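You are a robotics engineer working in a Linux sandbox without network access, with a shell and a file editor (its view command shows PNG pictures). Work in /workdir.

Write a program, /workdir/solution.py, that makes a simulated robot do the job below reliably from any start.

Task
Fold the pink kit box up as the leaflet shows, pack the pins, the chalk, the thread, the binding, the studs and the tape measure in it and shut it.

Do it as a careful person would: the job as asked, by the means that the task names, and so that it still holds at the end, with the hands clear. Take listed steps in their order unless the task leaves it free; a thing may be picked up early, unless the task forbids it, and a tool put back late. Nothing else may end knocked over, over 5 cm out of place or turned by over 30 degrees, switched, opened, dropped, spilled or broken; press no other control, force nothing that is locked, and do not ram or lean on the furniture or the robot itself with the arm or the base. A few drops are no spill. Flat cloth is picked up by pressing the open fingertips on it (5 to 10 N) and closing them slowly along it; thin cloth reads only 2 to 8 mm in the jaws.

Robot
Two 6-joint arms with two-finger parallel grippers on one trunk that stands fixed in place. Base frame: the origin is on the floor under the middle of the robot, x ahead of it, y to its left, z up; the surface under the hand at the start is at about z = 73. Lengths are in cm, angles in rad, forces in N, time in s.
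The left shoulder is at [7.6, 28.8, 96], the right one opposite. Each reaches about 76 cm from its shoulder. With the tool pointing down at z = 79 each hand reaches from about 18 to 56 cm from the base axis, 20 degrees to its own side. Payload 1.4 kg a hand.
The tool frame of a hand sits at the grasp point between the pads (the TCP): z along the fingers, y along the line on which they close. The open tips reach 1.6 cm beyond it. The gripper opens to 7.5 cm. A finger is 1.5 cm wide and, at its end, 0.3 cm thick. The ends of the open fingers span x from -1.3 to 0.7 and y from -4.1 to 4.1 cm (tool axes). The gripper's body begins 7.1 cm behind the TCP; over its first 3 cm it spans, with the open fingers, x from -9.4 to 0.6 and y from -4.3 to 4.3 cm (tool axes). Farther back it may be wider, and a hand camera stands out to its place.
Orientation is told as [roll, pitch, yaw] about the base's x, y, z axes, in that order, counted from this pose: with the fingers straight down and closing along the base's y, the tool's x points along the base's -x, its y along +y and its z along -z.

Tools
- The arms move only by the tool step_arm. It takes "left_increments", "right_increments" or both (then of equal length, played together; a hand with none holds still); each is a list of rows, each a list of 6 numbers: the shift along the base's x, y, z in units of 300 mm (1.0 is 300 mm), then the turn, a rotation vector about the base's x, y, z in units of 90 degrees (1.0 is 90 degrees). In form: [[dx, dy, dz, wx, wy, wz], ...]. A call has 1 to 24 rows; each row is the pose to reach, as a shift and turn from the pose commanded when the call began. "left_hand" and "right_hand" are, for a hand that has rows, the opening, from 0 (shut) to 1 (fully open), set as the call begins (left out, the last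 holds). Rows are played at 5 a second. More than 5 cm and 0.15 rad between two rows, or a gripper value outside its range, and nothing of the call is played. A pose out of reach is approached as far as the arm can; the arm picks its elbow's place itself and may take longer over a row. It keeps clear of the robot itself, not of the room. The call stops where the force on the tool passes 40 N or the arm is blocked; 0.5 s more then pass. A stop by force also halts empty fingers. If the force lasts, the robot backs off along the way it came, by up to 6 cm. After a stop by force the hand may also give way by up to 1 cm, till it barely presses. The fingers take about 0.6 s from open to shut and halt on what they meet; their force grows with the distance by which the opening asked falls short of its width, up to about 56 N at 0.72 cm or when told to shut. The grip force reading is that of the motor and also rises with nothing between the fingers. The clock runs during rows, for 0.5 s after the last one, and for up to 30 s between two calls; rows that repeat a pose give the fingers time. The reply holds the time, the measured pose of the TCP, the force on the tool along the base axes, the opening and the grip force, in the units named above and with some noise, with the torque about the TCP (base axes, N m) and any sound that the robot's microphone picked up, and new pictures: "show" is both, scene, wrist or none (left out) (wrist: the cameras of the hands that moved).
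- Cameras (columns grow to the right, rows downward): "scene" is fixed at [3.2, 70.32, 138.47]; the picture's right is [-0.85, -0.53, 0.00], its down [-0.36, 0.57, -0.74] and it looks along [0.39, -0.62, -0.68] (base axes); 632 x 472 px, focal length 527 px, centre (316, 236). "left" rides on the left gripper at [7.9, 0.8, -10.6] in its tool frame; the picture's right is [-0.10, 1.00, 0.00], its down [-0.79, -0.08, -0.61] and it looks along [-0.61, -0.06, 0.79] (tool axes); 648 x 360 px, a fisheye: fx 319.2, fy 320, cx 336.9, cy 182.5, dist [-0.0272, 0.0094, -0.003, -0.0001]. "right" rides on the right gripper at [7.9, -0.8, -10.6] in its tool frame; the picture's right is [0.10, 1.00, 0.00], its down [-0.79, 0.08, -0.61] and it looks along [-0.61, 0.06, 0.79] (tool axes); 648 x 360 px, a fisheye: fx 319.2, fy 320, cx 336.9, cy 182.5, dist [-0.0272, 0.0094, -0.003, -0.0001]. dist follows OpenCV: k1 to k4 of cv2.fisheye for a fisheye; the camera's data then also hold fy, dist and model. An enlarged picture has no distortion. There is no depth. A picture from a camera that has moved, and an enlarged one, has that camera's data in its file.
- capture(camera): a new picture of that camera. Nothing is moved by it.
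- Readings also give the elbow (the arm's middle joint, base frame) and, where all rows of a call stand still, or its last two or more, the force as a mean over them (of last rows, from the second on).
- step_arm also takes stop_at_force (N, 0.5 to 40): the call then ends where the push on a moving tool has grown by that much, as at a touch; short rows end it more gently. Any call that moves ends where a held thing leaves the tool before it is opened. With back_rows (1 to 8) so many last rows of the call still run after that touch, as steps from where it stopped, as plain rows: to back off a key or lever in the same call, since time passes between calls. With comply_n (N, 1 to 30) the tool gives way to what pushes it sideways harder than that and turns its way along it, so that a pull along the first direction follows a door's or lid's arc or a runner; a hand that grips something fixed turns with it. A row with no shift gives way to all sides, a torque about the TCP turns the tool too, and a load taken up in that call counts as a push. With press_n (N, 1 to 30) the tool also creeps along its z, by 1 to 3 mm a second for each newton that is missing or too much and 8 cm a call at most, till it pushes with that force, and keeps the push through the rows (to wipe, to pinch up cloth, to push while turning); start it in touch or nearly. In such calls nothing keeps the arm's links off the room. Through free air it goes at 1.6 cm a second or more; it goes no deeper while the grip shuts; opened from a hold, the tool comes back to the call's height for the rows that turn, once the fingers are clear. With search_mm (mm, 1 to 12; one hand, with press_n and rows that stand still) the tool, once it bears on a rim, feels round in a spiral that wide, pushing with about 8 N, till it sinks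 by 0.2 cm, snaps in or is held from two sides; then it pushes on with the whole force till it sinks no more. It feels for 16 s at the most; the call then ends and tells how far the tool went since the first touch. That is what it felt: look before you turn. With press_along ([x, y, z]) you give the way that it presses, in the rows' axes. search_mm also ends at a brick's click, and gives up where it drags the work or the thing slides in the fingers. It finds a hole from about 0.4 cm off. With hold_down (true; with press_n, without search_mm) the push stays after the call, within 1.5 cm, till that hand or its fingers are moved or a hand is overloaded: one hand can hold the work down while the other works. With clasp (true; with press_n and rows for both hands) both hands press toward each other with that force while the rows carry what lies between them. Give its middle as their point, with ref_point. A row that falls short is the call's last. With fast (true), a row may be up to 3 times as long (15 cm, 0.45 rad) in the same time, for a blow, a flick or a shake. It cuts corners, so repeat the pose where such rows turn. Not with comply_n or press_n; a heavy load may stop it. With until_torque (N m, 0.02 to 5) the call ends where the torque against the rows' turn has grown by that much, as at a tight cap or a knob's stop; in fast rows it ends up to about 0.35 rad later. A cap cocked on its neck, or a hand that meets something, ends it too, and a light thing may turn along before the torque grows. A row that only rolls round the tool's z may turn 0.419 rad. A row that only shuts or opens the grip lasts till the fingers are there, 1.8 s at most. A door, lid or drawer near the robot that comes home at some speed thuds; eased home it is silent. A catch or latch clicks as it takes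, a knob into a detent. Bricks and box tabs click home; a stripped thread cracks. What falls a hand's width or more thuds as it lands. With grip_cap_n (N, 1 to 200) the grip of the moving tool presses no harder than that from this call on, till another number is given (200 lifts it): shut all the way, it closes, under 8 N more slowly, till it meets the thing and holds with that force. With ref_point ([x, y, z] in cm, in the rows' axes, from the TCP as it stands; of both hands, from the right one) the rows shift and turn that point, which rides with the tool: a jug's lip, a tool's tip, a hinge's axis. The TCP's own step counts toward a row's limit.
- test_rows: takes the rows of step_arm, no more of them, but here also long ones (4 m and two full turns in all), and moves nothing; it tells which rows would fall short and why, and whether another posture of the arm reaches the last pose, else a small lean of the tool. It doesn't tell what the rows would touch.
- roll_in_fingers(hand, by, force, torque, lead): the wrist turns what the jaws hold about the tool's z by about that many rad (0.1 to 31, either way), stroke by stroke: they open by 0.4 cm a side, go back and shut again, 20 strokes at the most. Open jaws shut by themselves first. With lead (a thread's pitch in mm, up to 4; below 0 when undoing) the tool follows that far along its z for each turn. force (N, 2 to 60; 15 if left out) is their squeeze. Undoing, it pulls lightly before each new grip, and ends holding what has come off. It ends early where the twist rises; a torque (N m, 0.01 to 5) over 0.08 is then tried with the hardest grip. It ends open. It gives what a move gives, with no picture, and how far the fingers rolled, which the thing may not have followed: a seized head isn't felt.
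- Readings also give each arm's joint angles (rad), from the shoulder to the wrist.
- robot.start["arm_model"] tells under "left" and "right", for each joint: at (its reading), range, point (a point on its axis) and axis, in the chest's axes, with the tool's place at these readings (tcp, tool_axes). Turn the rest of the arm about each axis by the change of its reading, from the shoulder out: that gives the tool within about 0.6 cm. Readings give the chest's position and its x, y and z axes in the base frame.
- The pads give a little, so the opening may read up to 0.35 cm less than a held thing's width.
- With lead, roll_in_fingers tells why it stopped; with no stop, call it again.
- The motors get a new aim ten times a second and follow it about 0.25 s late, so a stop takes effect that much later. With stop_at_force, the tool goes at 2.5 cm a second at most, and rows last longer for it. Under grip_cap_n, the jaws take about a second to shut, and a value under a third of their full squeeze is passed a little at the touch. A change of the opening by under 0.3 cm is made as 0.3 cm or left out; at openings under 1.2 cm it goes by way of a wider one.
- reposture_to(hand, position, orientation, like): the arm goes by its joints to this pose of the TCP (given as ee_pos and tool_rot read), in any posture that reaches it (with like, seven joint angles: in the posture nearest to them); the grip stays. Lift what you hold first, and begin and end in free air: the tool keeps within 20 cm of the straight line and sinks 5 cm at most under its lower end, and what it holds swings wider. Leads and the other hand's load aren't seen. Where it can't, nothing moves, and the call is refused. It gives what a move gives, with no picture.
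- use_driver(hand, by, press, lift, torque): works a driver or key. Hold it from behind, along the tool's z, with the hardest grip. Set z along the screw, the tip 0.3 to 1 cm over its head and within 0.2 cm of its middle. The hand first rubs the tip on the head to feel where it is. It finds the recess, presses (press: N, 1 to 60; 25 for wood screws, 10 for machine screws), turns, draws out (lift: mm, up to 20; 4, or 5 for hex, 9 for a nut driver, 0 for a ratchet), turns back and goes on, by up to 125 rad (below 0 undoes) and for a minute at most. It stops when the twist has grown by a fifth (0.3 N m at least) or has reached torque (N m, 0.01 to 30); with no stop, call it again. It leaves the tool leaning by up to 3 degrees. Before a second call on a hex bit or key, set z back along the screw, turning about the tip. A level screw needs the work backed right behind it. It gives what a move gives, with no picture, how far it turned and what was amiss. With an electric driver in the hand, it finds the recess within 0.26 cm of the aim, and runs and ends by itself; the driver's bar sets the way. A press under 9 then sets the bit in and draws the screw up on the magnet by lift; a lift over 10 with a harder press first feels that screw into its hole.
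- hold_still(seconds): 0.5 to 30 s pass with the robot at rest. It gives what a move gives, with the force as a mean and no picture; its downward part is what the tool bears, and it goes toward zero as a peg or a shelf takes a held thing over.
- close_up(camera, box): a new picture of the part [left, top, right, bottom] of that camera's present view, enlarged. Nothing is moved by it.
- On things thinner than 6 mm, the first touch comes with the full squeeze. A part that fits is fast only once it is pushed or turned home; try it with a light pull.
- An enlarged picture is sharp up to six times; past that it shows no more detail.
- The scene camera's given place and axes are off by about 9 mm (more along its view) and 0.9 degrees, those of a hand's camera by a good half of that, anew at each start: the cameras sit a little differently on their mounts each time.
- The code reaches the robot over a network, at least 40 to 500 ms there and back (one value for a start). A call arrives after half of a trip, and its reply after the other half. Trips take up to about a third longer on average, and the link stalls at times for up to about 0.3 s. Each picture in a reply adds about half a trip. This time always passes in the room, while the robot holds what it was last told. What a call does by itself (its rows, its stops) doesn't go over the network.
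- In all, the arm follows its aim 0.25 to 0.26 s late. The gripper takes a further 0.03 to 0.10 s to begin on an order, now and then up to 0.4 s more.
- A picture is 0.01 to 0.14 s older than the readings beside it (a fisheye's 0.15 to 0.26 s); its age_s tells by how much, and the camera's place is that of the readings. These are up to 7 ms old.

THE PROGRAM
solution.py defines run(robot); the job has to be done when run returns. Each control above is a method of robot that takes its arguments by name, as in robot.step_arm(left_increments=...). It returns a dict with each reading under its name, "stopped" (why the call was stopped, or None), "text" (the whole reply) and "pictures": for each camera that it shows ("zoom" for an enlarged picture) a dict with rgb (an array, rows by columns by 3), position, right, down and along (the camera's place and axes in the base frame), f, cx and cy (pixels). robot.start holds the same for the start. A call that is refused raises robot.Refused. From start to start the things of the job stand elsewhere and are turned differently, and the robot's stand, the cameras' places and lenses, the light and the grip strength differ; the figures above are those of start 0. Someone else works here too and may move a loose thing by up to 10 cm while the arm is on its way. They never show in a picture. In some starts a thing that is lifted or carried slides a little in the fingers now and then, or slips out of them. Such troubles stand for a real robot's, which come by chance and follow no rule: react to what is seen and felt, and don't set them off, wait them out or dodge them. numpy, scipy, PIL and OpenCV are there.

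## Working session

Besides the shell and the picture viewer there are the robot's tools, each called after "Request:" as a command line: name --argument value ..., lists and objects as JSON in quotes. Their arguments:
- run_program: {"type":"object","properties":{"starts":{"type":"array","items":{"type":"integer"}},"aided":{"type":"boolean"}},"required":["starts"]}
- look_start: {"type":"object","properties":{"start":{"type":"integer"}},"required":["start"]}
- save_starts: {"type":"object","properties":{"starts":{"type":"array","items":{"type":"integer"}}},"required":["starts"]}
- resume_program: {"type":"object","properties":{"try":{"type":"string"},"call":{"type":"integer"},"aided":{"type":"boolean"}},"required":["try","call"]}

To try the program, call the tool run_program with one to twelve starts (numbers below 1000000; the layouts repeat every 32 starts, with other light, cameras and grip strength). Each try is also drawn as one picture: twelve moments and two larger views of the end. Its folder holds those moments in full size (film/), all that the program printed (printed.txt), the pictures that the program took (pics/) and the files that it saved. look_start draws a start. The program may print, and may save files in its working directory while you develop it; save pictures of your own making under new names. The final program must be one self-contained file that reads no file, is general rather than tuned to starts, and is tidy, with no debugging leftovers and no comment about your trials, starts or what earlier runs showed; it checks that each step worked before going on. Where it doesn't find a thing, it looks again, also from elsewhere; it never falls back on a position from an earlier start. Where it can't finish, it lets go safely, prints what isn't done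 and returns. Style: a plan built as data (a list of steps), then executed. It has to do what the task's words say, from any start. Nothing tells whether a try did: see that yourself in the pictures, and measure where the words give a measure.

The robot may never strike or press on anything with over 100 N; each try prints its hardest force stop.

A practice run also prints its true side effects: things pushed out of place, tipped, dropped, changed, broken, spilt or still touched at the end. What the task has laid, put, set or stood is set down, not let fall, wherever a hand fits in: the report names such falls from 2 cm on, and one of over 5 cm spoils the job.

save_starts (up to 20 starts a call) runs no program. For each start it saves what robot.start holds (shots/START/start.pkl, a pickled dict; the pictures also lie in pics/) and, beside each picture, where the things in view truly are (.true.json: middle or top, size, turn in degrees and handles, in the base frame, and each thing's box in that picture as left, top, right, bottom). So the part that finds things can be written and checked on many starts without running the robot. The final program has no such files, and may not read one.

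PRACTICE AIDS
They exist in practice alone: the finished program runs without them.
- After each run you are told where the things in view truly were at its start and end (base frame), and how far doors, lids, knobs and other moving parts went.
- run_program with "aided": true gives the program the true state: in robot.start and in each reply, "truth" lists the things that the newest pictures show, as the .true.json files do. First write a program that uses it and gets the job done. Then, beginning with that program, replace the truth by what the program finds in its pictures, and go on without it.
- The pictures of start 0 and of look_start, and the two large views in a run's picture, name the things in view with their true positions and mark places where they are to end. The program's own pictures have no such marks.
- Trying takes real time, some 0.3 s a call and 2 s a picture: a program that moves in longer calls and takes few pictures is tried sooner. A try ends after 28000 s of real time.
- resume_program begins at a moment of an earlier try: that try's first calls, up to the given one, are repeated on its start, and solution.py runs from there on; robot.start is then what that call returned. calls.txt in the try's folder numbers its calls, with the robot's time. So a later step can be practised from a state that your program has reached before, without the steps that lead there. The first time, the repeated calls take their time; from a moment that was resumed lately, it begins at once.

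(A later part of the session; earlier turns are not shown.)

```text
start 214: the program ran to its end; ended at 1900 s after 708 calls; force stops 0; side effects: none; picture: runs/133_start214/film.png
truly, at the start (base frame, cm): pink kit box middle [51.9, 24.2, 73.1], turned -15.0 degrees; pins middle [47.0, -24.7, 74.8], turned 176.0 degrees; pink kit box inside top [51.9, 24.4, 73.3], turned -15.0 degrees; chalk middle [38.9, -14.4, 74.7], turned 166.0 degrees; thread middle [49.7, -6.9, 74.8], turned 180.0 degrees; binding middle [40.2, -5.5, 74.8], turned 169.0 degrees; studs middle [37.5, -23.3, 74.8], turned 172.0 degrees; tape measure middle [48.2, -15.8, 74.8], turned 172.0 degrees; small work board middle [43.6, -15.1, 73.4], turned 172.0 degrees; pink kit box left front ear middle [36.5, 17.1, 73.1], turned to -0.0 degrees (shut 90.0, open 0.0); pink kit box inner wall middle [47.8, 8.7, 73.1], turned to -0.0 degrees (shut 90.0, open 0.0); pink kit box wall top middle [48.5, 11.3, 73.1], turned to -0.0 degrees (shut 90.0, open 0.0); pink kit box left side middle [39.2, 27.5, 73.1], turned to 0.0 degrees (shut 90.0, open 0.0); pink kit box front wall middle [49.2, 14.0, 73.1], turned to -0.0 degrees (shut 90.0, open 0.0); pink kit box left back ear middle [41.9, 37.7, 73.1], turned to 0.0 degrees (shut 90.0, open 0.0); pink kit box right front ear middle [61.8, 10.5, 73.1], turned to -0.0 degrees (shut 90.0, open 0.0)
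truly, at the end (base frame, cm): pink kit box middle [32.4, 14.7, 73.1], turned -3.0 degrees; pink kit box back wall middle [32.8, 23.0, 75.6], turned to 87.5 degrees (shut 90.0, open 0.0); pink kit box lid middle [32.4, 15.4, 77.7], turned to 94.3 degrees (shut 90.0, open 0.0); pink kit box right lid wing middle [42.5, 14.7, 75.8], turned to 92.5 degrees (shut 90.0, open 0.0); pink kit box right side middle [43.0, 14.2, 75.6], turned to 90.2 degrees (shut 90.0, open 0.0); pink kit box left back ear middle [24.8, 22.9, 75.6], turned to 89.4 degrees (shut 90.0, open 0.0); small work board middle [43.6, -15.1, 73.4], turned 172.0 degrees; pink kit box wall top middle [32.0, 6.9, 78.0], turned to 81.5 degrees (shut 90.0, open 0.0); pink kit box left lid wing middle [22.3, 15.7, 75.8], turned to 91.8 degrees (shut 90.0, open 0.0); pink kit box left side middle [21.7, 15.2, 75.6], turned to 89.5 degrees (shut 90.0, open 0.0); pink kit box inner wall middle [32.0, 7.2, 75.7], turned to 97.6 degrees (shut 90.0, open 0.0); pink kit box front wall middle [32.0, 6.5, 75.6], turned to 89.5 degrees (shut 90.0, open 0.0)
truly, parts that move: pink kit box left front ear turns from 90 (shut) to 0 (open) degrees: -0 at the start, -18.4 to 147.5 on the way, 89.6 at the end; pink kit box inner wall turns from 90 (shut) to 0 (open) degrees: -0 at the start, -0.1 to 126.5 on the way, 97.6 at the end; pink kit box wall top turns from 90 (shut) to 0 (open) degrees: -0 at the start, -0.8 to 83 on the way, 81.5 at the end; pink kit box left side turns from 90 (shut) to 0 (open) degrees: 0 at the start, 0 to 144.1 on the way, 89.5 at the end; pink kit box front wall turns from 90 (shut) to 0 (open) degrees: -0 at the start, -0.2 to 90.6 on the way, 89.5 at the end; pink kit box left back ear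 turns from 90 (shut) to 0 (open) degrees: 0 at the start, -18.7 to 144.2 on the way, 89.4 at the end; pink kit box right front ear turns from 90 (shut) to 0 (open) degrees: -0 at the start, -17.8 to 154.6 on the way, 89.6 at the end; pink kit box back wall turns from 90 (shut) to 0 (open) degrees: -0 at the start, -2.1 to 90.5 on the way, 87.5 at the end
While packing the binding: the binding lay elsewhere
The box is folded, packed and shut.

start 215: the program ran to its end; ended at 1913 s after 772 calls; force stops 2, the hardest at 40 N; side effects: none; picture: runs/133_start215/film.png
truly, at the start (base frame, cm): pink kit box middle [37.2, 20.1, 73.1], turned -67.0 degrees; pins middle [42.0, -29.5, 74.8], turned -153.0 degrees; pink kit box inside top [37.3, 20.2, 73.3], turned -67.0 degrees; chalk middle [29.7, -24.9, 74.7], turned -163.0 degrees; thread middle [35.1, -12.9, 74.8], turned -149.0 degrees; binding middle [26.3, -16.6, 74.8], turned -160.0 degrees; studs middle [33.2, -33.2, 74.8], turned -157.0 degrees; tape measure middle [38.4, -21.3, 74.8], turned -157.0 degrees; small work board middle [34.2, -23.0, 73.4], turned -157.0 degrees; pink kit box right front ear middle [32.4, 3.9, 73.1], turned to -0.0 degrees (shut 90.0, open 0.0); pink kit box right side middle [42.3, 8.1, 73.1], turned to 0.0 degrees (shut 90.0, open 0.0); pink kit box front wall middle [27.4, 16.0, 73.1], turned to -0.0 degrees (shut 90.0, open 0.0); pink kit box wall top middle [24.9, 14.9, 73.1], turned to -0.0 degrees (shut 90.0, open 0.0); pink kit box inner wall middle [22.4, 13.8, 73.1], turned to -0.0 degrees (shut 90.0, open 0.0); pink kit box right back ear middle [51.9, 12.2, 73.1], turned to 0.0 degrees (shut 90.0, open 0.0); pink kit box back wall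 middle [46.9, 24.2, 73.1], turned to -0.0 degrees (shut 90.0, open 0.0)
truly, at the end (base frame, cm): pink kit box middle [32.3, 10.8, 73.1], turned -5.0 degrees; pink kit box back wall middle [33.0, 19.0, 75.6], turned to 87.5 degrees (shut 90.0, open 0.0); small work board middle [34.2, -23.0, 73.4], turned -157.0 degrees; pink kit box lid middle [32.4, 11.5, 77.7], turned to 94.3 degrees (shut 90.0, open 0.0); pink kit box left back ear middle [25.1, 19.3, 75.6], turned to 89.5 degrees (shut 90.0, open 0.0); pink kit box right lid wing middle [42.4, 10.3, 75.8], turned to 93.1 degrees (shut 90.0, open 0.0); pink kit box right side middle [42.9, 9.8, 75.6], turned to 89.7 degrees (shut 90.0, open 0.0); pink kit box left lid wing middle [22.3, 12.1, 75.8], turned to 91.7 degrees (shut 90.0, open 0.0); pink kit box wall top middle [31.6, 2.9, 78.0], turned to 80.0 degrees (shut 90.0, open 0.0); pink kit box left side middle [21.7, 11.7, 75.6], turned to 89.6 degrees (shut 90.0, open 0.0); pink kit box inner wall middle [31.7, 3.3, 75.7], turned to 99.1 degrees (shut 90.0, open 0.0); pink kit box front wall middle [31.6, 2.6, 75.6], turned to 89.5 degrees (shut 90.0, open 0.0)
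truly, parts that move: pink kit box right front ear turns from 90 (shut) to 0 (open) degrees: -0 at the start, -17.6 to 154.8 on the way, 89.6 at the end; pink kit box right side turns from 90 (shut) to 0 (open) degrees: 0 at the start, 0 to 143.8 on the way, 89.7 at the end; pink kit box front wall turns from 90 (shut) to 0 (open) degrees: -0 at the start, -0.4 to 90.6 on the way, 89.5 at the end; pink kit box wall top turns from 90 (shut) to 0 (open) degrees: -0 at the start, -0.9 to 81.3 on the way, 80 at the end; pink kit box inner wall turns from 90 (shut) to 0 (open) degrees: -0 at the start, -0.2 to 125.8 on the way, 99.1 at the end; pink kit box right back ear turns from 90 (shut) to 0 (open) degrees: 0 at the start, -18 to 154 on the way, 89.4 at the end; pink kit box back wall turns from 90 (shut) to 0 (open) degrees: -0 at the start, -1.1 to 90.5 on the way, 87.5 at the end; pink kit box left back ear turns from 90 (shut) to 0 (open) degrees: 0 at the start, -16.4 to 144.2 on the way, 89.5 at the end
While lifting the left side: stopped in row 1 (left hand): the force on the tool passed its limit at 40 N (the readings are from after the stop); the commanded pose is now the measured one
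While lifting the left side: stopped in row 6 (left hand): the force on the tool passed its limit at 40 N (the readings are from after the stop); the commanded pose is now the measured one
While folding the right wing: the flap has slipped out
The box is folded, packed and shut.

start 216: the program ran to its end; ended at 1532 s after 618 calls; force stops 0; side effects: none; picture: runs/133_start216/film.png
truly, at the start (base frame, cm): pink kit box middle [45.9, 25.7, 73.1], turned -22.0 degrees; pins middle [39.6, -14.9, 74.8], turned 17.0 degrees; pink kit box inside top [46.0, 25.9, 73.3], turned -22.0 degrees; chalk middle [51.0, -21.5, 74.7], turned 7.0 degrees; thread middle [43.6, -32.4, 74.8], turned 21.0 degrees; binding middle [53.0, -30.3, 74.8], turned 10.0 degrees; studs middle [49.0, -12.8, 74.8], turned 13.0 degrees; tape measure middle [41.8, -23.6, 74.8], turned 13.0 degrees; pink kit box left front ear middle [29.8, 20.5, 73.1], turned to -0.0 degrees (shut 90.0, open 0.0); pink kit box inner wall middle [40.0, 10.8, 73.1], turned to -0.0 degrees (shut 90.0, open 0.0); pink kit box wall top middle [41.0, 13.3, 73.1], turned to -0.0 degrees (shut 90.0, open 0.0); pink kit box front wall middle [42.0, 15.9, 73.1], turned to -0.0 degrees (shut 90.0, open 0.0); pink kit box left side middle [33.7, 30.5, 73.1], turned to 0.0 degrees (shut 90.0, open 0.0); pink kit box right front ear middle [54.1, 10.9, 73.1], turned to -0.0 degrees (shut 90.0, open 0.0); small work board middle [46.3, -22.6, 73.4], turned 13.0 degrees; pink kit box right side middle [58.0, 20.9, 73.1], turned to 0.0 degrees (shut 90.0, open 0.0)
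truly, at the end (base frame, cm): pink kit box middle [36.7, 4.3, 73.1], turned 6.0 degrees; pink kit box inside top [36.7, 4.5, 73.3], turned 6.0 degrees; small work board middle [46.3, -22.6, 73.4], turned 13.0 degrees; pink kit box back wall middle [35.8, 12.5, 75.6], turned to 87.5 degrees (shut 90.0, open 0.0); pink kit box lid middle [36.6, 5.0, 77.8], turned to 93.8 degrees (shut 90.0, open 0.0); pink kit box left back ear middle [27.9, 11.2, 75.6], turned to 89.4 degrees (shut 90.0, open 0.0); pink kit box wall top middle [37.6, -3.5, 78.0], turned to 83.0 degrees (shut 90.0, open 0.0); pink kit box right lid wing middle [46.7, 5.9, 75.9], turned to 92.5 degrees (shut 90.0, open 0.0); pink kit box right side middle [47.3, 5.5, 75.6], turned to 89.6 degrees (shut 90.0, open 0.0); pink kit box front wall middle [37.6, -3.8, 75.6], turned to 89.4 degrees (shut 90.0, open 0.0); pink kit box inner wall middle [37.5, -3.1, 75.7], turned to 96.0 degrees (shut 90.0, open 0.0); pink kit box lid flap middle [37.5, -2.6, 75.6], turned to 85.9 degrees (shut 90.0, open 0.0); pink kit box left lid wing middle [26.6, 3.6, 75.9], turned to 92.0 degrees (shut 90.0, open 0.0); pink kit box left side middle [26.1, 3.1, 75.6], turned to 89.4 degrees (shut 90.0, open 0.0)
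truly, parts that move: pink kit box left front ear turns from 90 (shut) to 0 (open) degrees: -0 at the start, -20.2 to 147.7 on the way, 89.6 at the end; pink kit box inner wall turns from 90 (shut) to 0 (open) degrees: -0 at the start, -0 to 126.5 on the way, 96 at the end; pink kit box wall top turns from 90 (shut) to 0 (open) degrees: -0 at the start, -0.5 to 84.2 on the way, 83 at the end; pink kit box front wall turns from 90 (shut) to 0 (open) degrees: -0 at the start, -0.2 to 90.6 on the way, 89.4 at the end; pink kit box left side turns from 90 (shut) to 0 (open) degrees: 0 at the start, 0 to 144.8 on the way, 89.4 at the end; pink kit box right front ear turns from 90 (shut) to 0 (open) degrees: -0 at the start, -18.3 to 154.6 on the way, 89.6 at the end; pink kit box right side turns from 90 (shut) to 0 (open) degrees: 0 at the start, 0 to 144.1 on the way, 89.6 at the end; pink kit box left back ear turns from 90 (shut) to 0 (open) degrees: 0 at the start, -20.6 to 147 on the way, 89.4 at the end
The box is folded, packed and shut.

start 217: the program ran to its end; ended at 1854 s after 657 calls; force stops 0; side effects: none; picture: runs/133_start217/film.png
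truly, at the start (base frame, cm): pink kit box middle [48.5, 24.7, 73.1], turned 155.0 degrees; pins middle [53.0, -18.1, 74.8], turned -58.0 degrees; pink kit box inside top [48.5, 24.5, 73.3], turned 155.0 degrees; chalk middle [49.6, -30.8, 74.7], turned -68.0 degrees; thread middle [37.1, -26.6, 74.8], turned -54.0 degrees; binding middle [41.6, -35.1, 74.8], turned -65.0 degrees; studs middle [57.5, -26.6, 74.8], turned -62.0 degrees; tape measure middle [45.1, -22.5, 74.8], turned -62.0 degrees; pink kit box right lid wing middle [28.8, 10.8, 73.1], turned to 0.0 degrees (shut 90.0, open 0.0); pink kit box lid flap middle [35.8, -2.7, 73.1], turned to 0.0 degrees (shut 90.0, open 0.0); pink kit box lid middle [39.9, 6.0, 73.1], turned to 0.0 degrees (shut 90.0, open 0.0); small work board middle [47.3, -26.6, 73.4], turned -62.0 degrees; pink kit box right back ear middle [32.3, 20.6, 73.1], turned to 0.0 degrees (shut 90.0, open 0.0); pink kit box back wall middle [44.1, 15.1, 73.1], turned to -0.0 degrees (shut 90.0, open 0.0); pink kit box left lid wing middle [50.7, 0.6, 73.1], turned to 0.0 degrees (shut 90.0, open 0.0); pink kit box right side middle [36.7, 30.2, 73.1], turned to 0.0 degrees (shut 90.0, open 0.0)
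truly, at the end (base frame, cm): pink kit box inside top [36.8, 3.7, 73.3], turned 7.0 degrees; small work board middle [47.3, -26.6, 73.4], turned -62.0 degrees; pink kit box back wall middle [35.9, 11.7, 75.6], turned to 87.5 degrees (shut 90.0, open 0.0); pink kit box wall top middle [37.7, -4.3, 78.0], turned to 81.3 degrees (shut 90.0, open 0.0); pink kit box left back ear middle [28.0, 10.4, 75.6], turned to 89.5 degrees (shut 90.0, open 0.0); pink kit box lid middle [36.7, 4.2, 77.7], turned to 94.0 degrees (shut 90.0, open 0.0); pink kit box front wall middle [37.8, -4.6, 75.6], turned to 89.5 degrees (shut 90.0, open 0.0); pink kit box inner wall middle [37.7, -3.9, 75.7], turned to 97.8 degrees (shut 90.0, open 0.0); pink kit box right lid wing middle [46.8, 5.1, 75.9], turned to 92.2 degrees (shut 90.0, open 0.0); pink kit box lid flap middle [37.6, -3.5, 75.6], turned to 85.7 degrees (shut 90.0, open 0.0); pink kit box right side middle [47.4, 4.7, 75.6], turned to 89.8 degrees (shut 90.0, open 0.0); pink kit box left lid wing middle [26.7, 2.8, 75.9], turned to 92.5 degrees (shut 90.0, open 0.0)
truly, parts that move: pink kit box right lid wing turns from 90 (shut) to 0 (open) degrees: 0 at the start, 0 to 155.3 on the way, 92.2 at the end; pink kit box lid flap turns from 90 (shut) to 0 (open) degrees: 0 at the start, 0 to 101.6 on the way, 85.7 at the end; pink kit box lid turns from 90 (shut) to 0 (open) degrees: 0 at the start, -0.4 to 94 on the way, 94 at the end; pink kit box right back ear turns from 90 (shut) to 0 (open) degrees: 0 at the start, -18.4 to 154.5 on the way, 89.4 at the end; pink kit box back wall turns from 90 (shut) to 0 (open) degrees: -0 at the start, -1.4 to 90.5 on the way, 87.5 at the end; pink kit box left lid wing turns from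 90 (shut) to 0 (open) degrees: 0 at the start, 0 to 156.5 on the way, 92.5 at the end; pink kit box right side turns from 90 (shut) to 0 (open) degrees: 0 at the start, 0 to 144 on the way, 89.8 at the end; pink kit box right front ear turns from 90 (shut) to 0 (open) degrees: -0 at the start, -18 to 154.5 on the way, 89.6 at the end
While turning in the left back ear: the arm fell short
The box is folded, packed and shut.

start 218: the program ran to its end; ended at 1734 s after 651 calls; force stops 0; side effects: none; picture: runs/133_start218/film.png
truly, at the start (base frame, cm): pink kit box middle [38.6, 23.3, 73.1], turned 47.0 degrees; pins middle [39.6, -26.9, 74.8], turned 171.0 degrees; pink kit box inside top [38.5, 23.5, 73.3], turned 47.0 degrees; chalk middle [32.3, -16.0, 74.7], turned 161.0 degrees; thread middle [43.7, -9.4, 74.8], turned 175.0 degrees; binding middle [34.4, -7.2, 74.8], turned 164.0 degrees; studs middle [30.3, -24.7, 74.8], turned 167.0 degrees; tape measure middle [41.5, -18.1, 74.8], turned 167.0 degrees; small work board middle [37.0, -17.1, 73.4], turned 167.0 degrees; pink kit box left side middle [29.7, 13.8, 73.1], turned to 0.0 degrees (shut 90.0, open 0.0); pink kit box left front ear middle [37.5, 6.5, 73.1], turned to -0.0 degrees (shut 90.0, open 0.0); pink kit box left back ear middle [22.0, 21.1, 73.1], turned to 0.0 degrees (shut 90.0, open 0.0); pink kit box front wall middle [46.3, 16.1, 73.1], turned to -0.0 degrees (shut 90.0, open 0.0); pink kit box back wall middle [30.9, 30.6, 73.1], turned to -0.0 degrees (shut 90.0, open 0.0); pink kit box left lid wing middle [15.1, 28.9, 73.1], turned to 0.0 degrees (shut 90.0, open 0.0); pink kit box wall top middle [48.3, 14.2, 73.1], turned to -0.0 degrees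 (shut 90.0, open 0.0)
truly, at the end (base frame, cm): pink kit box middle [36.5, 11.9, 73.1], turned 8.0 degrees; pink kit box back wall middle [35.3, 20.0, 75.6], turned to 87.5 degrees (shut 90.0, open 0.0); pink kit box lid middle [36.4, 12.6, 77.8], turned to 93.9 degrees (shut 90.0, open 0.0); small work board middle [37.0, -17.1, 73.4], turned 167.0 degrees; pink kit box right lid wing middle [46.5, 13.7, 75.9], turned to 92.7 degrees (shut 90.0, open 0.0); pink kit box left back ear middle [27.5, 18.5, 75.6], turned to 89.4 degrees (shut 90.0, open 0.0); pink kit box right side middle [47.1, 13.4, 75.6], turned to 89.6 degrees (shut 90.0, open 0.0); pink kit box wall top middle [37.7, 4.1, 78.0], turned to 81.6 degrees (shut 90.0, open 0.0); pink kit box left lid wing middle [26.4, 10.8, 75.9], turned to 92.3 degrees (shut 90.0, open 0.0); pink kit box left side middle [26.0, 10.3, 75.6], turned to 89.6 degrees (shut 90.0, open 0.0); pink kit box lid flap middle [37.5, 4.9, 75.6], turned to 85.8 degrees (shut 90.0, open 0.0); pink kit box inner wall middle [37.6, 4.5, 75.7], turned to 97.5 degrees (shut 90.0, open 0.0); pink kit box front wall middle [37.7, 3.8, 75.6], turned to 89.5 degrees (shut 90.0, open 0.0)
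truly, parts that move: pink kit box left side turns from 90 (shut) to 0 (open) degrees: 0 at the start, 0 to 143.4 on the way, 89.6 at the end; pink kit box left front ear turns from 90 (shut) to 0 (open) degrees: -0 at the start, -16.5 to 147.8 on the way, 89.6 at the end; pink kit box left back ear turns from 90 (shut) to 0 (open) degrees: 0 at the start, -16.9 to 147.5 on the way, 89.4 at the end; pink kit box front wall turns from 90 (shut) to 0 (open) degrees: -0 at the start, -0.2 to 90.6 on the way, 89.5 at the end; pink kit box back wall turns from 90 (shut) to 0 (open) degrees: -0 at the start, -1 to 90.5 on the way, 87.5 at the end; pink kit box left lid wing turns from 90 (shut) to 0 (open) degrees: 0 at the start, 0 to 156 on the way, 92.3 at the end; pink kit box wall top turns from 90 (shut) to 0 (open) degrees: -0 at the start, -0.4 to 82.7 on the way, 81.6 at the end; pink kit box right side turns from 90 (shut) to 0 (open) degrees: 0 at the start, 0 to 145.5 on the way, 89.6 at the end
The box is folded, packed and shut.

start 219: the program ran to its end; ended at 1770 s after 668 calls; force stops 1, the hardest at 40 N; side effects: none; picture: runs/133_start219/film.png
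truly, at the start (base frame, cm): pink kit box middle [37.6, 18.6, 73.1], turned 8.0 degrees; pins middle [59.8, -19.9, 74.8], turned -94.0 degrees; pink kit box inside top [37.6, 18.8, 73.3], turned 8.0 degrees; chalk middle [49.5, -28.1, 74.7], turned -104.0 degrees; thread middle [41.9, -17.4, 74.8], turned -90.0 degrees; binding middle [40.6, -26.9, 74.8], turned -101.0 degrees; studs middle [58.4, -29.4, 74.8], turned -98.0 degrees; tape measure middle [50.8, -18.8, 74.8], turned -98.0 degrees; pink kit box front wall middle [39.0, 8.1, 73.1], turned to -0.0 degrees (shut 90.0, open 0.0); pink kit box left front ear middle [26.1, 6.2, 73.1], turned to -0.0 degrees (shut 90.0, open 0.0); pink kit box wall top middle [39.4, 5.4, 73.1], turned to -0.0 degrees (shut 90.0, open 0.0); pink kit box inner wall middle [39.7, 2.7, 73.1], turned to -0.0 degrees (shut 90.0, open 0.0); pink kit box left side middle [24.7, 16.9, 73.1], turned to 0.0 degrees (shut 90.0, open 0.0); pink kit box right front ear middle [52.0, 9.7, 73.1], turned to -0.0 degrees (shut 90.0, open 0.0); pink kit box back wall middle [36.2, 29.1, 73.1], turned to -0.0 degrees (shut 90.0, open 0.0); pink kit box left back ear middle [23.3, 27.3, 73.1], turned to 0.0 degrees (shut 90.0, open 0.0)
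truly, at the end (base frame, cm): pink kit box lid middle [30.7, 16.0, 77.7], turned to 94.0 degrees (shut 90.0, open 0.0); pink kit box back wall middle [30.0, 23.5, 75.6], turned to 87.5 degrees (shut 90.0, open 0.0); pink kit box right side middle [41.3, 16.2, 75.6], turned to 89.5 degrees (shut 90.0, open 0.0); small work board middle [50.2, -23.4, 73.4], turned -98.0 degrees; pink kit box left back ear middle [22.1, 22.5, 75.6], turned to 89.4 degrees (shut 90.0, open 0.0); pink kit box wall top middle [31.3, 7.5, 78.0], turned to 82.3 degrees (shut 90.0, open 0.0); pink kit box inner wall middle [31.3, 7.8, 75.7], turned to 96.7 degrees (shut 90.0, open 0.0); pink kit box left lid wing middle [20.6, 14.9, 75.9], turned to 92.7 degrees (shut 90.0, open 0.0); pink kit box front wall middle [31.4, 7.1, 75.6], turned to 89.4 degrees (shut 90.0, open 0.0); pink kit box left side middle [20.1, 14.4, 75.6], turned to 89.7 degrees (shut 90.0, open 0.0)
truly, parts that move: pink kit box front wall turns from 90 (shut) to 0 (open) degrees: -0 at the start, -0.2 to 90.6 on the way, 89.4 at the end; pink kit box left front ear turns from 90 (shut) to 0 (open) degrees: -0 at the start, -18.5 to 147.8 on the way, 89.6 at the end; pink kit box wall top turns from 90 (shut) to 0 (open) degrees: -0 at the start, -0.8 to 83.9 on the way, 82.3 at the end; pink kit box inner wall turns from 90 (shut) to 0 (open) degrees: -0 at the start, -0 to 126.2 on the way, 96.7 at the end; pink kit box left side turns from 90 (shut) to 0 (open) degrees: 0 at the start, 0 to 144.1 on the way, 89.7 at the end; pink kit box right front ear turns from 90 (shut) to 0 (open) degrees: -0 at the start, -19.7 to 154.4 on the way, 89.6 at the end; pink kit box back wall turns from 90 (shut) to 0 (open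) degrees: -0 at the start, -1.7 to 90.5 on the way, 87.5 at the end; pink kit box left back ear turns from 90 (shut) to 0 (open) degrees: 0 at the start, -18.8 to 147 on the way, 89.4 at the end
The box is folded, packed and shut.

start 220: the program ran to its end; ended at 1737 s after 659 calls; force stops 0; side effects: none; picture: runs/133_start220/film.png
truly, at the start (base frame, cm): pink kit box middle [32.7, 8.0, 73.1], turned -87.0 degrees; pins middle [40.3, -15.1, 74.8], turned -32.0 degrees; pink kit box inside top [32.9, 8.1, 73.3], turned -87.0 degrees; chalk middle [42.8, -28.0, 74.7], turned -42.0 degrees; thread middle [29.7, -29.7, 74.8], turned -28.0 degrees; binding middle [37.5, -35.3, 74.8], turned -39.0 degrees; studs middle [48.1, -20.7, 74.8], turned -36.0 degrees; tape measure middle [35.2, -22.5, 74.8], turned -36.0 degrees; pink kit box front wall middle [22.2, 7.4, 73.1], turned to -0.0 degrees (shut 90.0, open 0.0); pink kit box wall top middle [19.4, 7.3, 73.1], turned to -0.0 degrees (shut 90.0, open 0.0); small work board middle [38.9, -25.2, 73.4], turned -36.0 degrees; pink kit box right front ear middle [22.8, -5.6, 73.1], turned to -0.0 degrees (shut 90.0, open 0.0); pink kit box right side middle [33.5, -5.0, 73.1], turned to 0.0 degrees (shut 90.0, open 0.0); pink kit box inner wall middle [16.7, 7.1, 73.1], turned to -0.0 degrees (shut 90.0, open 0.0); pink kit box back wall middle [43.3, 8.7, 73.1], turned to -0.0 degrees (shut 90.0, open 0.0); pink kit box left front ear middle [21.2, 20.4, 73.1], turned to -0.0 degrees (shut 90.0, open 0.0)
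truly, at the end (base frame, cm): pink kit box middle [32.6, 7.9, 73.1], turned -5.0 degrees; small work board middle [38.9, -25.2, 73.4], turned -36.0 degrees; pink kit box back wall middle [33.3, 16.1, 75.6], turned to 87.4 degrees (shut 90.0, open 0.0); pink kit box lid middle [32.6, 8.6, 77.9], turned to 93.1 degrees (shut 90.0, open 0.0); pink kit box left back ear middle [25.3, 16.4, 75.6], turned to 89.4 degrees (shut 90.0, open 0.0); pink kit box right lid wing middle [42.6, 7.4, 76.0], turned to 93.6 degrees (shut 90.0, open 0.0); pink kit box right side middle [43.2, 7.0, 75.6], turned to 90.2 degrees (shut 90.0, open 0.0); pink kit box left lid wing middle [22.5, 9.2, 76.0], turned to 91.8 degrees (shut 90.0, open 0.0); pink kit box left side middle [21.9, 8.8, 75.6], turned to 89.5 degrees (shut 90.0, open 0.0); pink kit box wall top middle [31.9, 0.1, 78.0], turned to 81.8 degrees (shut 90.0, open 0.0); pink kit box lid flap middle [31.9, 0.9, 75.8], turned to 86.5 degrees (shut 90.0, open 0.0); pink kit box inner wall middle [31.9, 0.4, 75.7], turned to 97.2 degrees (shut 90.0, open 0.0); pink kit box front wall middle [31.8, -0.3, 75.6], turned to 89.5 degrees (shut 90.0, open 0.0)
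truly, parts that move: pink kit box front wall turns from 90 (shut) to 0 (open) degrees: -0 at the start, -0.2 to 90.6 on the way, 89.5 at the end; pink kit box wall top turns from 90 (shut) to 0 (open) degrees: -0 at the start, -0 to 83 on the way, 81.8 at the end; pink kit box right front ear turns from 90 (shut) to 0 (open) degrees: -0 at the start, -18.4 to 154.8 on the way, 89.6 at the end; pink kit box right side turns from 90 (shut) to 0 (open) degrees: 0 at the start, 0 to 144.1 on the way, 90.2 at the end; pink kit box inner wall turns from 90 (shut) to 0 (open) degrees: -0 at the start, -0.2 to 127.2 on the way, 97.2 at the end; pink kit box back wall turns from 90 (shut) to 0 (open) degrees: -0 at the start, -1.3 to 90.5 on the way, 87.4 at the end; pink kit box left front ear turns from 90 (shut) to 0 (open) degrees: -0 at the start, -17.8 to 147.1 on the way, 89.6 at the end; pink kit box left back ear turns from 90 (shut) to 0 (open) degrees: 0 at the start, -18.1 to 147 on the way, 89.4 at the end
The box is folded, packed and shut.

start 221: the program ran to its end; ended at 1773 s after 677 calls; force stops 1, the hardest at 40 N; side effects: none; picture: runs/133_start221/film.png
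truly, at the start (base frame, cm): pink kit box middle [31.6, 20.5, 73.1], turned -62.0 degrees; pins middle [53.9, -11.5, 74.8], turned -88.0 degrees; pink kit box inside top [31.7, 20.6, 73.3], turned -62.0 degrees; chalk middle [44.6, -20.8, 74.7], turned -98.0 degrees; thread middle [36.0, -10.9, 74.8], turned -84.0 degrees; binding middle [35.6, -20.5, 74.8], turned -95.0 degrees; studs middle [53.6, -21.1, 74.8], turned -92.0 degrees; tape measure middle [44.9, -11.4, 74.8], turned -92.0 degrees; pink kit box right front ear middle [28.1, 4.0, 73.1], turned to -0.0 degrees (shut 90.0, open 0.0); pink kit box front wall middle [22.2, 15.6, 73.1], turned to -0.0 degrees (shut 90.0, open 0.0); pink kit box wall top middle [19.8, 14.3, 73.1], turned to -0.0 degrees (shut 90.0, open 0.0); small work board middle [44.8, -16.0, 73.4], turned -92.0 degrees; pink kit box inner wall middle [17.4, 13.1, 73.1], turned to -0.0 degrees (shut 90.0, open 0.0); pink kit box right side middle [37.6, 9.0, 73.1], turned to 0.0 degrees (shut 90.0, open 0.0); pink kit box right back ear middle [46.9, 13.9, 73.1], turned to 0.0 degrees (shut 90.0, open 0.0); pink kit box left front ear middle [16.0, 27.1, 73.1], turned to -0.0 degrees (shut 90.0, open 0.0)
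truly, at the end (base frame, cm): pink kit box back wall middle [29.5, 22.4, 75.6], turned to 87.5 degrees (shut 90.0, open 0.0); pink kit box lid middle [30.0, 14.9, 77.7], turned to 94.1 degrees (shut 90.0, open 0.0); pink kit box right side middle [40.6, 14.7, 75.6], turned to 90.3 degrees (shut 90.0, open 0.0); pink kit box left back ear middle [21.6, 21.6, 75.6], turned to 89.4 degrees (shut 90.0, open 0.0); small work board middle [44.8, -16.0, 73.4], turned -92.0 degrees; pink kit box wall top middle [30.4, 6.3, 78.0], turned to 81.3 degrees (shut 90.0, open 0.0); pink kit box inner wall middle [30.4, 6.7, 75.7], turned to 97.8 degrees (shut 90.0, open 0.0); pink kit box left lid wing middle [19.9, 14.0, 75.9], turned to 92.3 degrees (shut 90.0, open 0.0); pink kit box front wall middle [30.4, 6.0, 75.6], turned to 89.5 degrees (shut 90.0, open 0.0); pink kit box left side middle [19.3, 13.6, 75.6], turned to 89.5 degrees (shut 90.0, open 0.0); pink kit box left front ear middle [22.7, 5.9, 75.6], turned to 89.6 degrees (shut 90.0, open 0.0)
truly, parts that move: pink kit box right front ear turns from 90 (shut) to 0 (open) degrees: -0 at the start, -18.7 to 154.3 on the way, 89.6 at the end; pink kit box front wall turns from 90 (shut) to 0 (open) degrees: -0 at the start, -0.2 to 90.7 on the way, 89.5 at the end; pink kit box wall top turns from 90 (shut) to 0 (open) degrees: -0 at the start, -0.8 to 82.5 on the way, 81.3 at the end; pink kit box inner wall turns from 90 (shut) to 0 (open) degrees: -0 at the start, -0 to 126.2 on the way, 97.8 at the end; pink kit box right side turns from 90 (shut) to 0 (open) degrees: 0 at the start, 0 to 144.2 on the way, 90.3 at the end; pink kit box right back ear turns from 90 (shut) to 0 (open) degrees: 0 at the start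, -19 to 154.3 on the way, 89.4 at the end; pink kit box left front ear turns from 90 (shut) to 0 (open) degrees: -0 at the start, -18.9 to 147.4 on the way, 89.6 at the end; pink kit box back wall turns from 90 (shut) to 0 (open) degrees: -0 at the start, -1.7 to 90.5 on the way, 87.5 at the end
While lifting the left side: stopped in row 9 (left hand): the force on the tool passed its limit at 40 N (the readings are from after the stop); the commanded pose is now the measured one
While folding the lid flap: the flap has slipped out
The box is folded, packed and shut.

start 222: the program ran to its end; ended at 1785 s after 632 calls; force stops 0; side effects: none; picture: runs/133_start222/film.png
truly, at the start (base frame, cm): pink kit box middle [33.2, 21.5, 73.1], turned -18.0 degrees; pins middle [38.9, -26.4, 74.8], turned 120.0 degrees; pink kit box inside top [33.2, 21.6, 73.3], turned -18.0 degrees; chalk middle [42.7, -13.8, 74.7], turned 110.0 degrees; thread middle [55.0, -18.4, 74.8], turned 124.0 degrees; binding middle [50.7, -9.8, 74.8], turned 113.0 degrees; studs middle [34.6, -17.8, 74.8], turned 116.0 degrees; tape measure middle [46.8, -22.2, 74.8], turned 116.0 degrees; small work board middle [44.8, -18.1, 73.4], turned 116.0 degrees; pink kit box inner wall middle [28.2, 6.2, 73.1], turned to -0.0 degrees (shut 90.0, open 0.0); pink kit box wall top middle [29.0, 8.8, 73.1], turned to -0.0 degrees (shut 90.0, open 0.0); pink kit box front wall middle [29.9, 11.4, 73.1], turned to -0.0 degrees (shut 90.0, open 0.0); pink kit box left front ear middle [17.4, 15.3, 73.1], turned to -0.0 degrees (shut 90.0, open 0.0); pink kit box right front ear middle [42.2, 7.2, 73.1], turned to -0.0 degrees (shut 90.0, open 0.0); pink kit box left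 side middle [20.7, 25.5, 73.1], turned to 0.0 degrees (shut 90.0, open 0.0); pink kit box right side middle [45.6, 17.4, 73.1], turned to 0.0 degrees (shut 90.0, open 0.0)
truly, at the end (base frame, cm): pink kit box middle [36.1, 5.5, 73.1], turned 8.0 degrees; small work board middle [44.8, -18.1, 73.4], turned 116.0 degrees; pink kit box back wall middle [35.0, 13.7, 75.6], turned to 87.5 degrees (shut 90.0, open 0.0); pink kit box lid middle [36.0, 6.2, 77.7], turned to 94.1 degrees (shut 90.0, open 0.0); pink kit box left back ear middle [27.1, 12.2, 75.6], turned to 89.4 degrees (shut 90.0, open 0.0); pink kit box right lid wing middle [46.0, 7.3, 75.9], turned to 93.0 degrees (shut 90.0, open 0.0); pink kit box wall top middle [37.2, -2.3, 78.0], turned to 81.2 degrees (shut 90.0, open 0.0); pink kit box right side middle [46.6, 7.0, 75.6], turned to 89.7 degrees (shut 90.0, open 0.0); pink kit box front wall middle [37.2, -2.6, 75.6], turned to 89.5 degrees (shut 90.0, open 0.0); pink kit box inner wall middle [37.1, -1.9, 75.7], turned to 97.8 degrees (shut 90.0, open 0.0); pink kit box lid flap middle [37.0, -1.4, 75.6], turned to 85.6 degrees (shut 90.0, open 0.0); pink kit box left lid wing middle [26.0, 4.6, 75.9], turned to 91.9 degrees (shut 90.0, open 0.0); pink kit box left side middle [25.5, 4.1, 75.6], turned to 89.5 degrees (shut 90.0, open 0.0)
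truly, parts that move: pink kit box inner wall turns from 90 (shut) to 0 (open) degrees: -0 at the start, -0 to 125.8 on the way, 97.8 at the end; pink kit box wall top turns from 90 (shut) to 0 (open) degrees: -0 at the start, -0.3 to 82.4 on the way, 81.2 at the end; pink kit box front wall turns from 90 (shut) to 0 (open) degrees: -0 at the start, -0.2 to 90.6 on the way, 89.5 at the end; pink kit box left front ear turns from 90 (shut) to 0 (open) degrees: -0 at the start, -17.3 to 147.7 on the way, 89.6 at the end; pink kit box right front ear turns from 90 (shut) to 0 (open) degrees: -0 at the start, -20.3 to 154.6 on the way, 89.6 at the end; pink kit box left side turns from 90 (shut) to 0 (open) degrees: 0 at the start, 0 to 143.7 on the way, 89.5 at the end; pink kit box right side turns from 90 (shut) to 0 (open) degrees: 0 at the start, 0 to 144.9 on the way, 89.7 at the end; pink kit box back wall turns from 90 (shut) to 0 (open) degrees: -0 at the start, -1.6 to 90.5 on the way, 87.5 at the end
The box is folded, packed and shut.
```

```bash
cd /workdir && cmp solution.py bak/final_133.py && echo same && cat fin && ./fin 133
```

```text
same
#!/usr/bin/env python3
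# fin RUN : per start the scene picture before the lid is lifted and the last right-hand picture -> /tmp/packed.png, /tmp/shut.png
import sys,glob,cv2,numpy as np,os
def tile(items,name,n=4,W=420,H=300):
    ims=[]
    for f,label in items:
        i=cv2.imread(f); s=min(W/i.shape[1],H/len(i)); i=cv2.resize(i,None,fx=s,fy=s,interpolation=cv2.INTER_AREA)[:H,:W]
        i=cv2.copyMakeBorder(i,0,H-len(i),0,W-i.shape[1],0); cv2.putText(i,label,(5,20),0,.6,(0,255,0),2); ims.append(i)
    ims+=[0*ims[0]]*(-len(ims)%n); cv2.imwrite(name,np.vstack([np.hstack(ims[i:i+n]) for i in range(0,len(ims),n)]))
P,S,C=[],[],[]
for d in sorted(glob.glob(f'runs/{sys.argv[1]}_start*')):
    pics=sorted(glob.glob(d+'/pics/*.png'),key=lambda f:int(os.path.basename(f).split('_')[0])); label=d.split('start')[1]
    right=[f for f in pics if 'right' in f]; scene=[f for f in pics if 'scene' in f]
    P.append((right[-int(os.environ.get('K',5))],label)); S.append((right[-1],label)); C.append((scene[-1],label))
tile(P,'/tmp/packed.png',3,560,312); tile(S,'/tmp/shut.png',3,560,312); tile(C,'/tmp/scene.png')
```

View /tmp/packed.png

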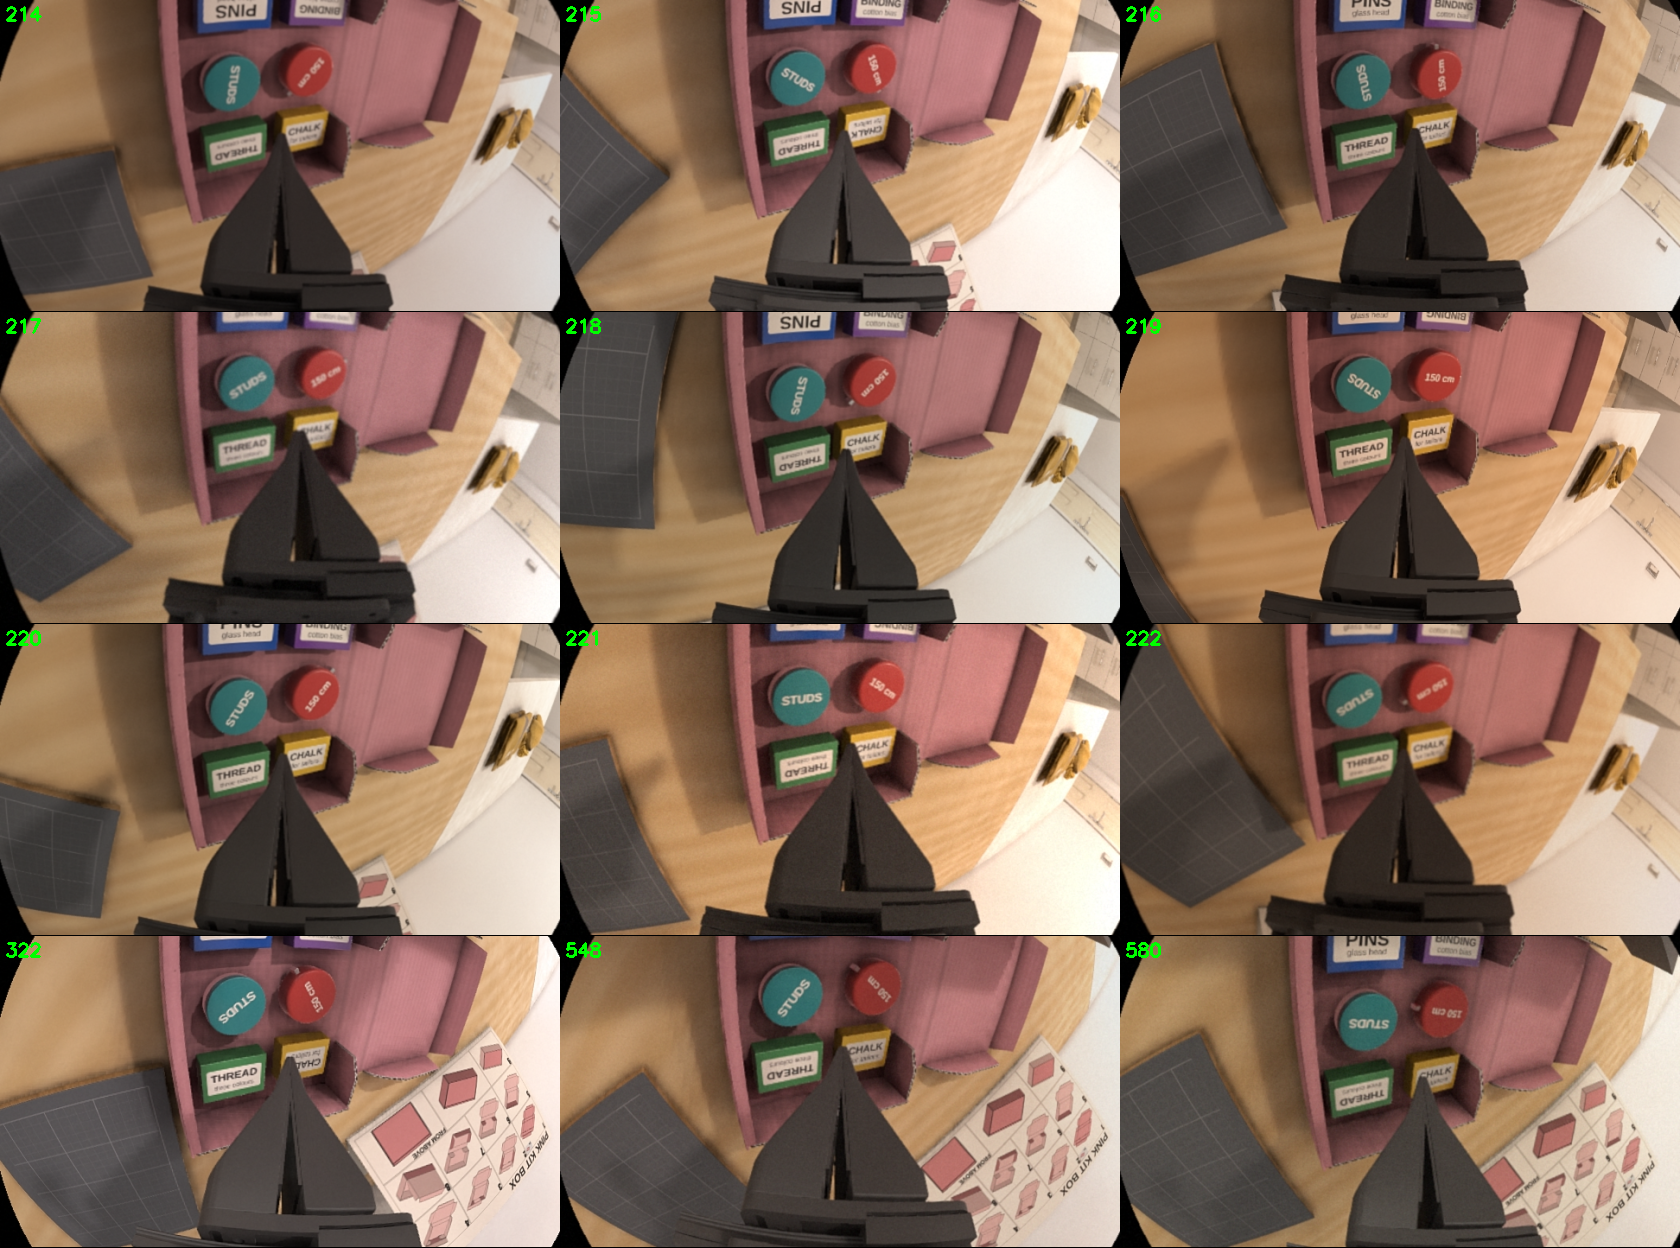

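View /tmp/shut.png

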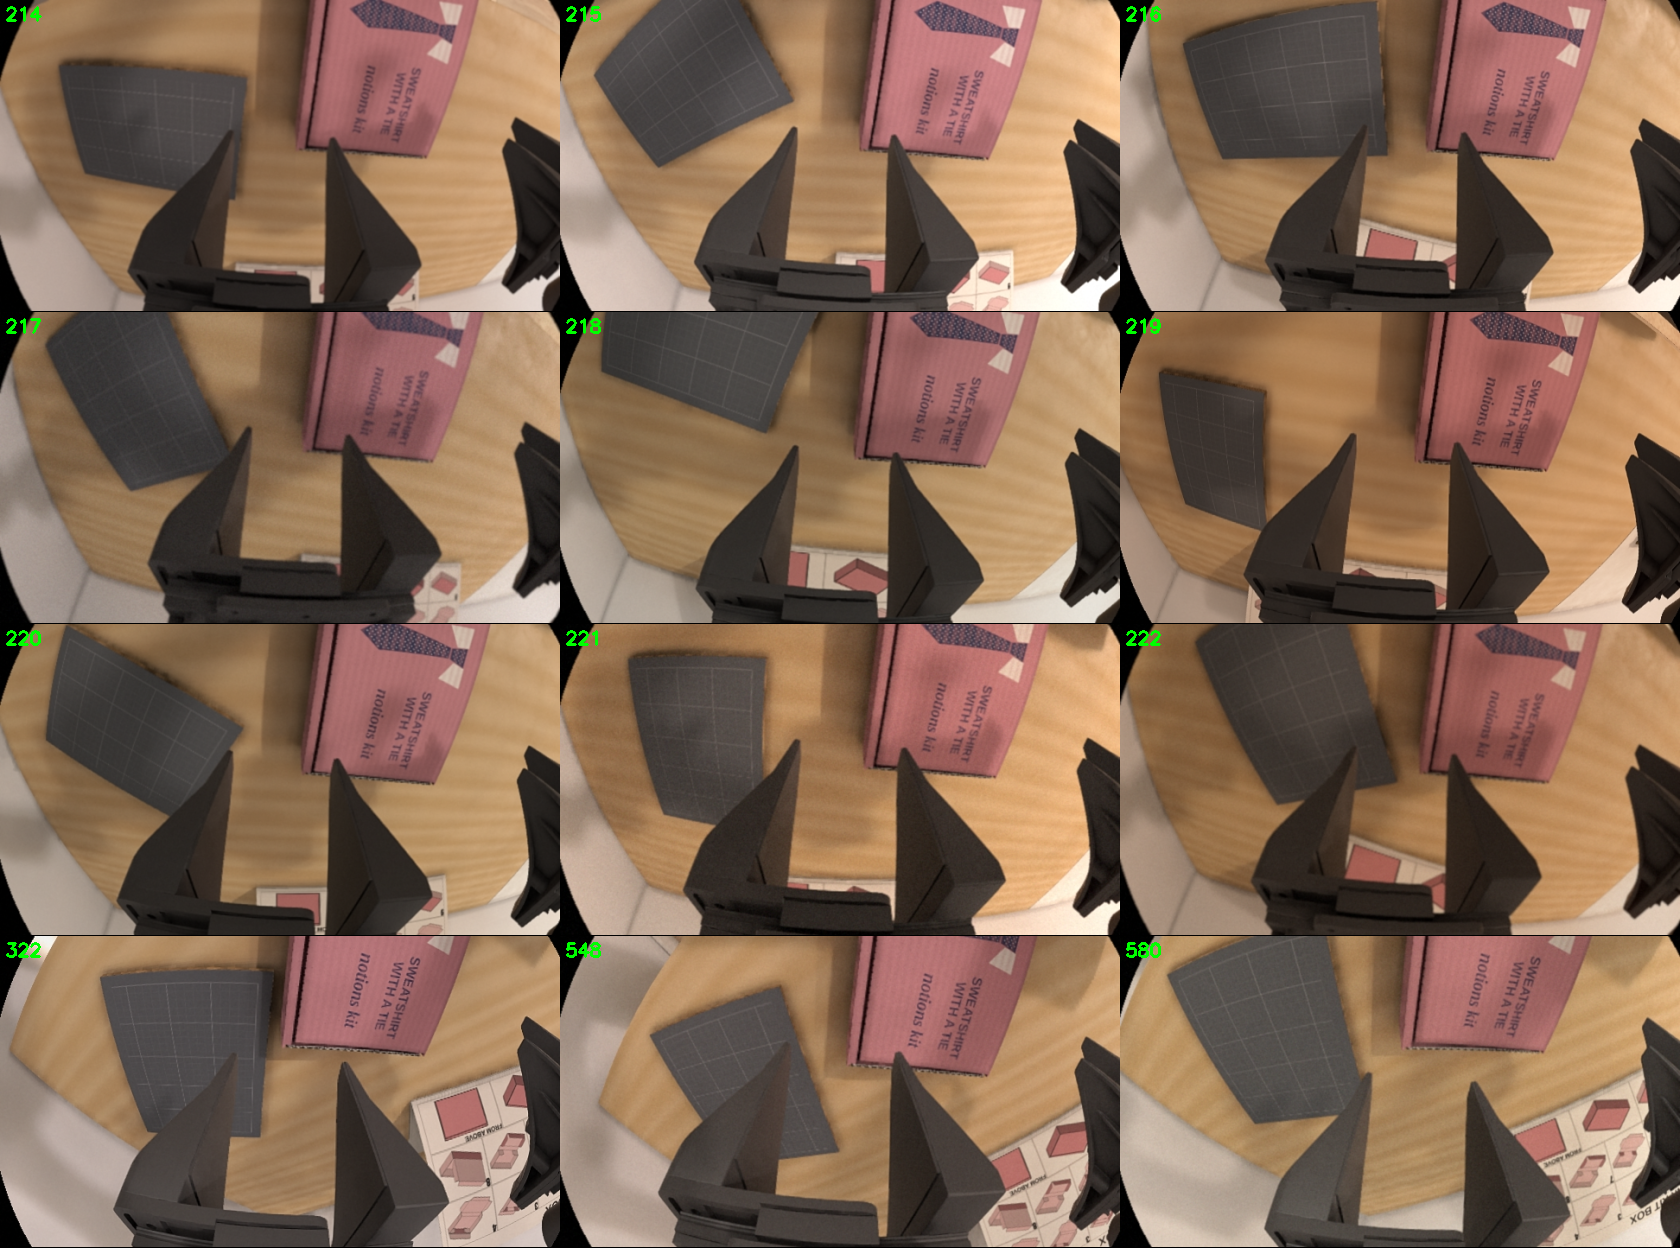

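```bash
cd /workdir; ./pz $(ls runs/133_start548/pics/*left.png | sort -t/ -k4 -n | tail -6 | head -2) $(ls runs/133_start322/pics/*left.png | sort -t/ -k4 -n | tail -6 | head -2)
```

```text
(no output)
```

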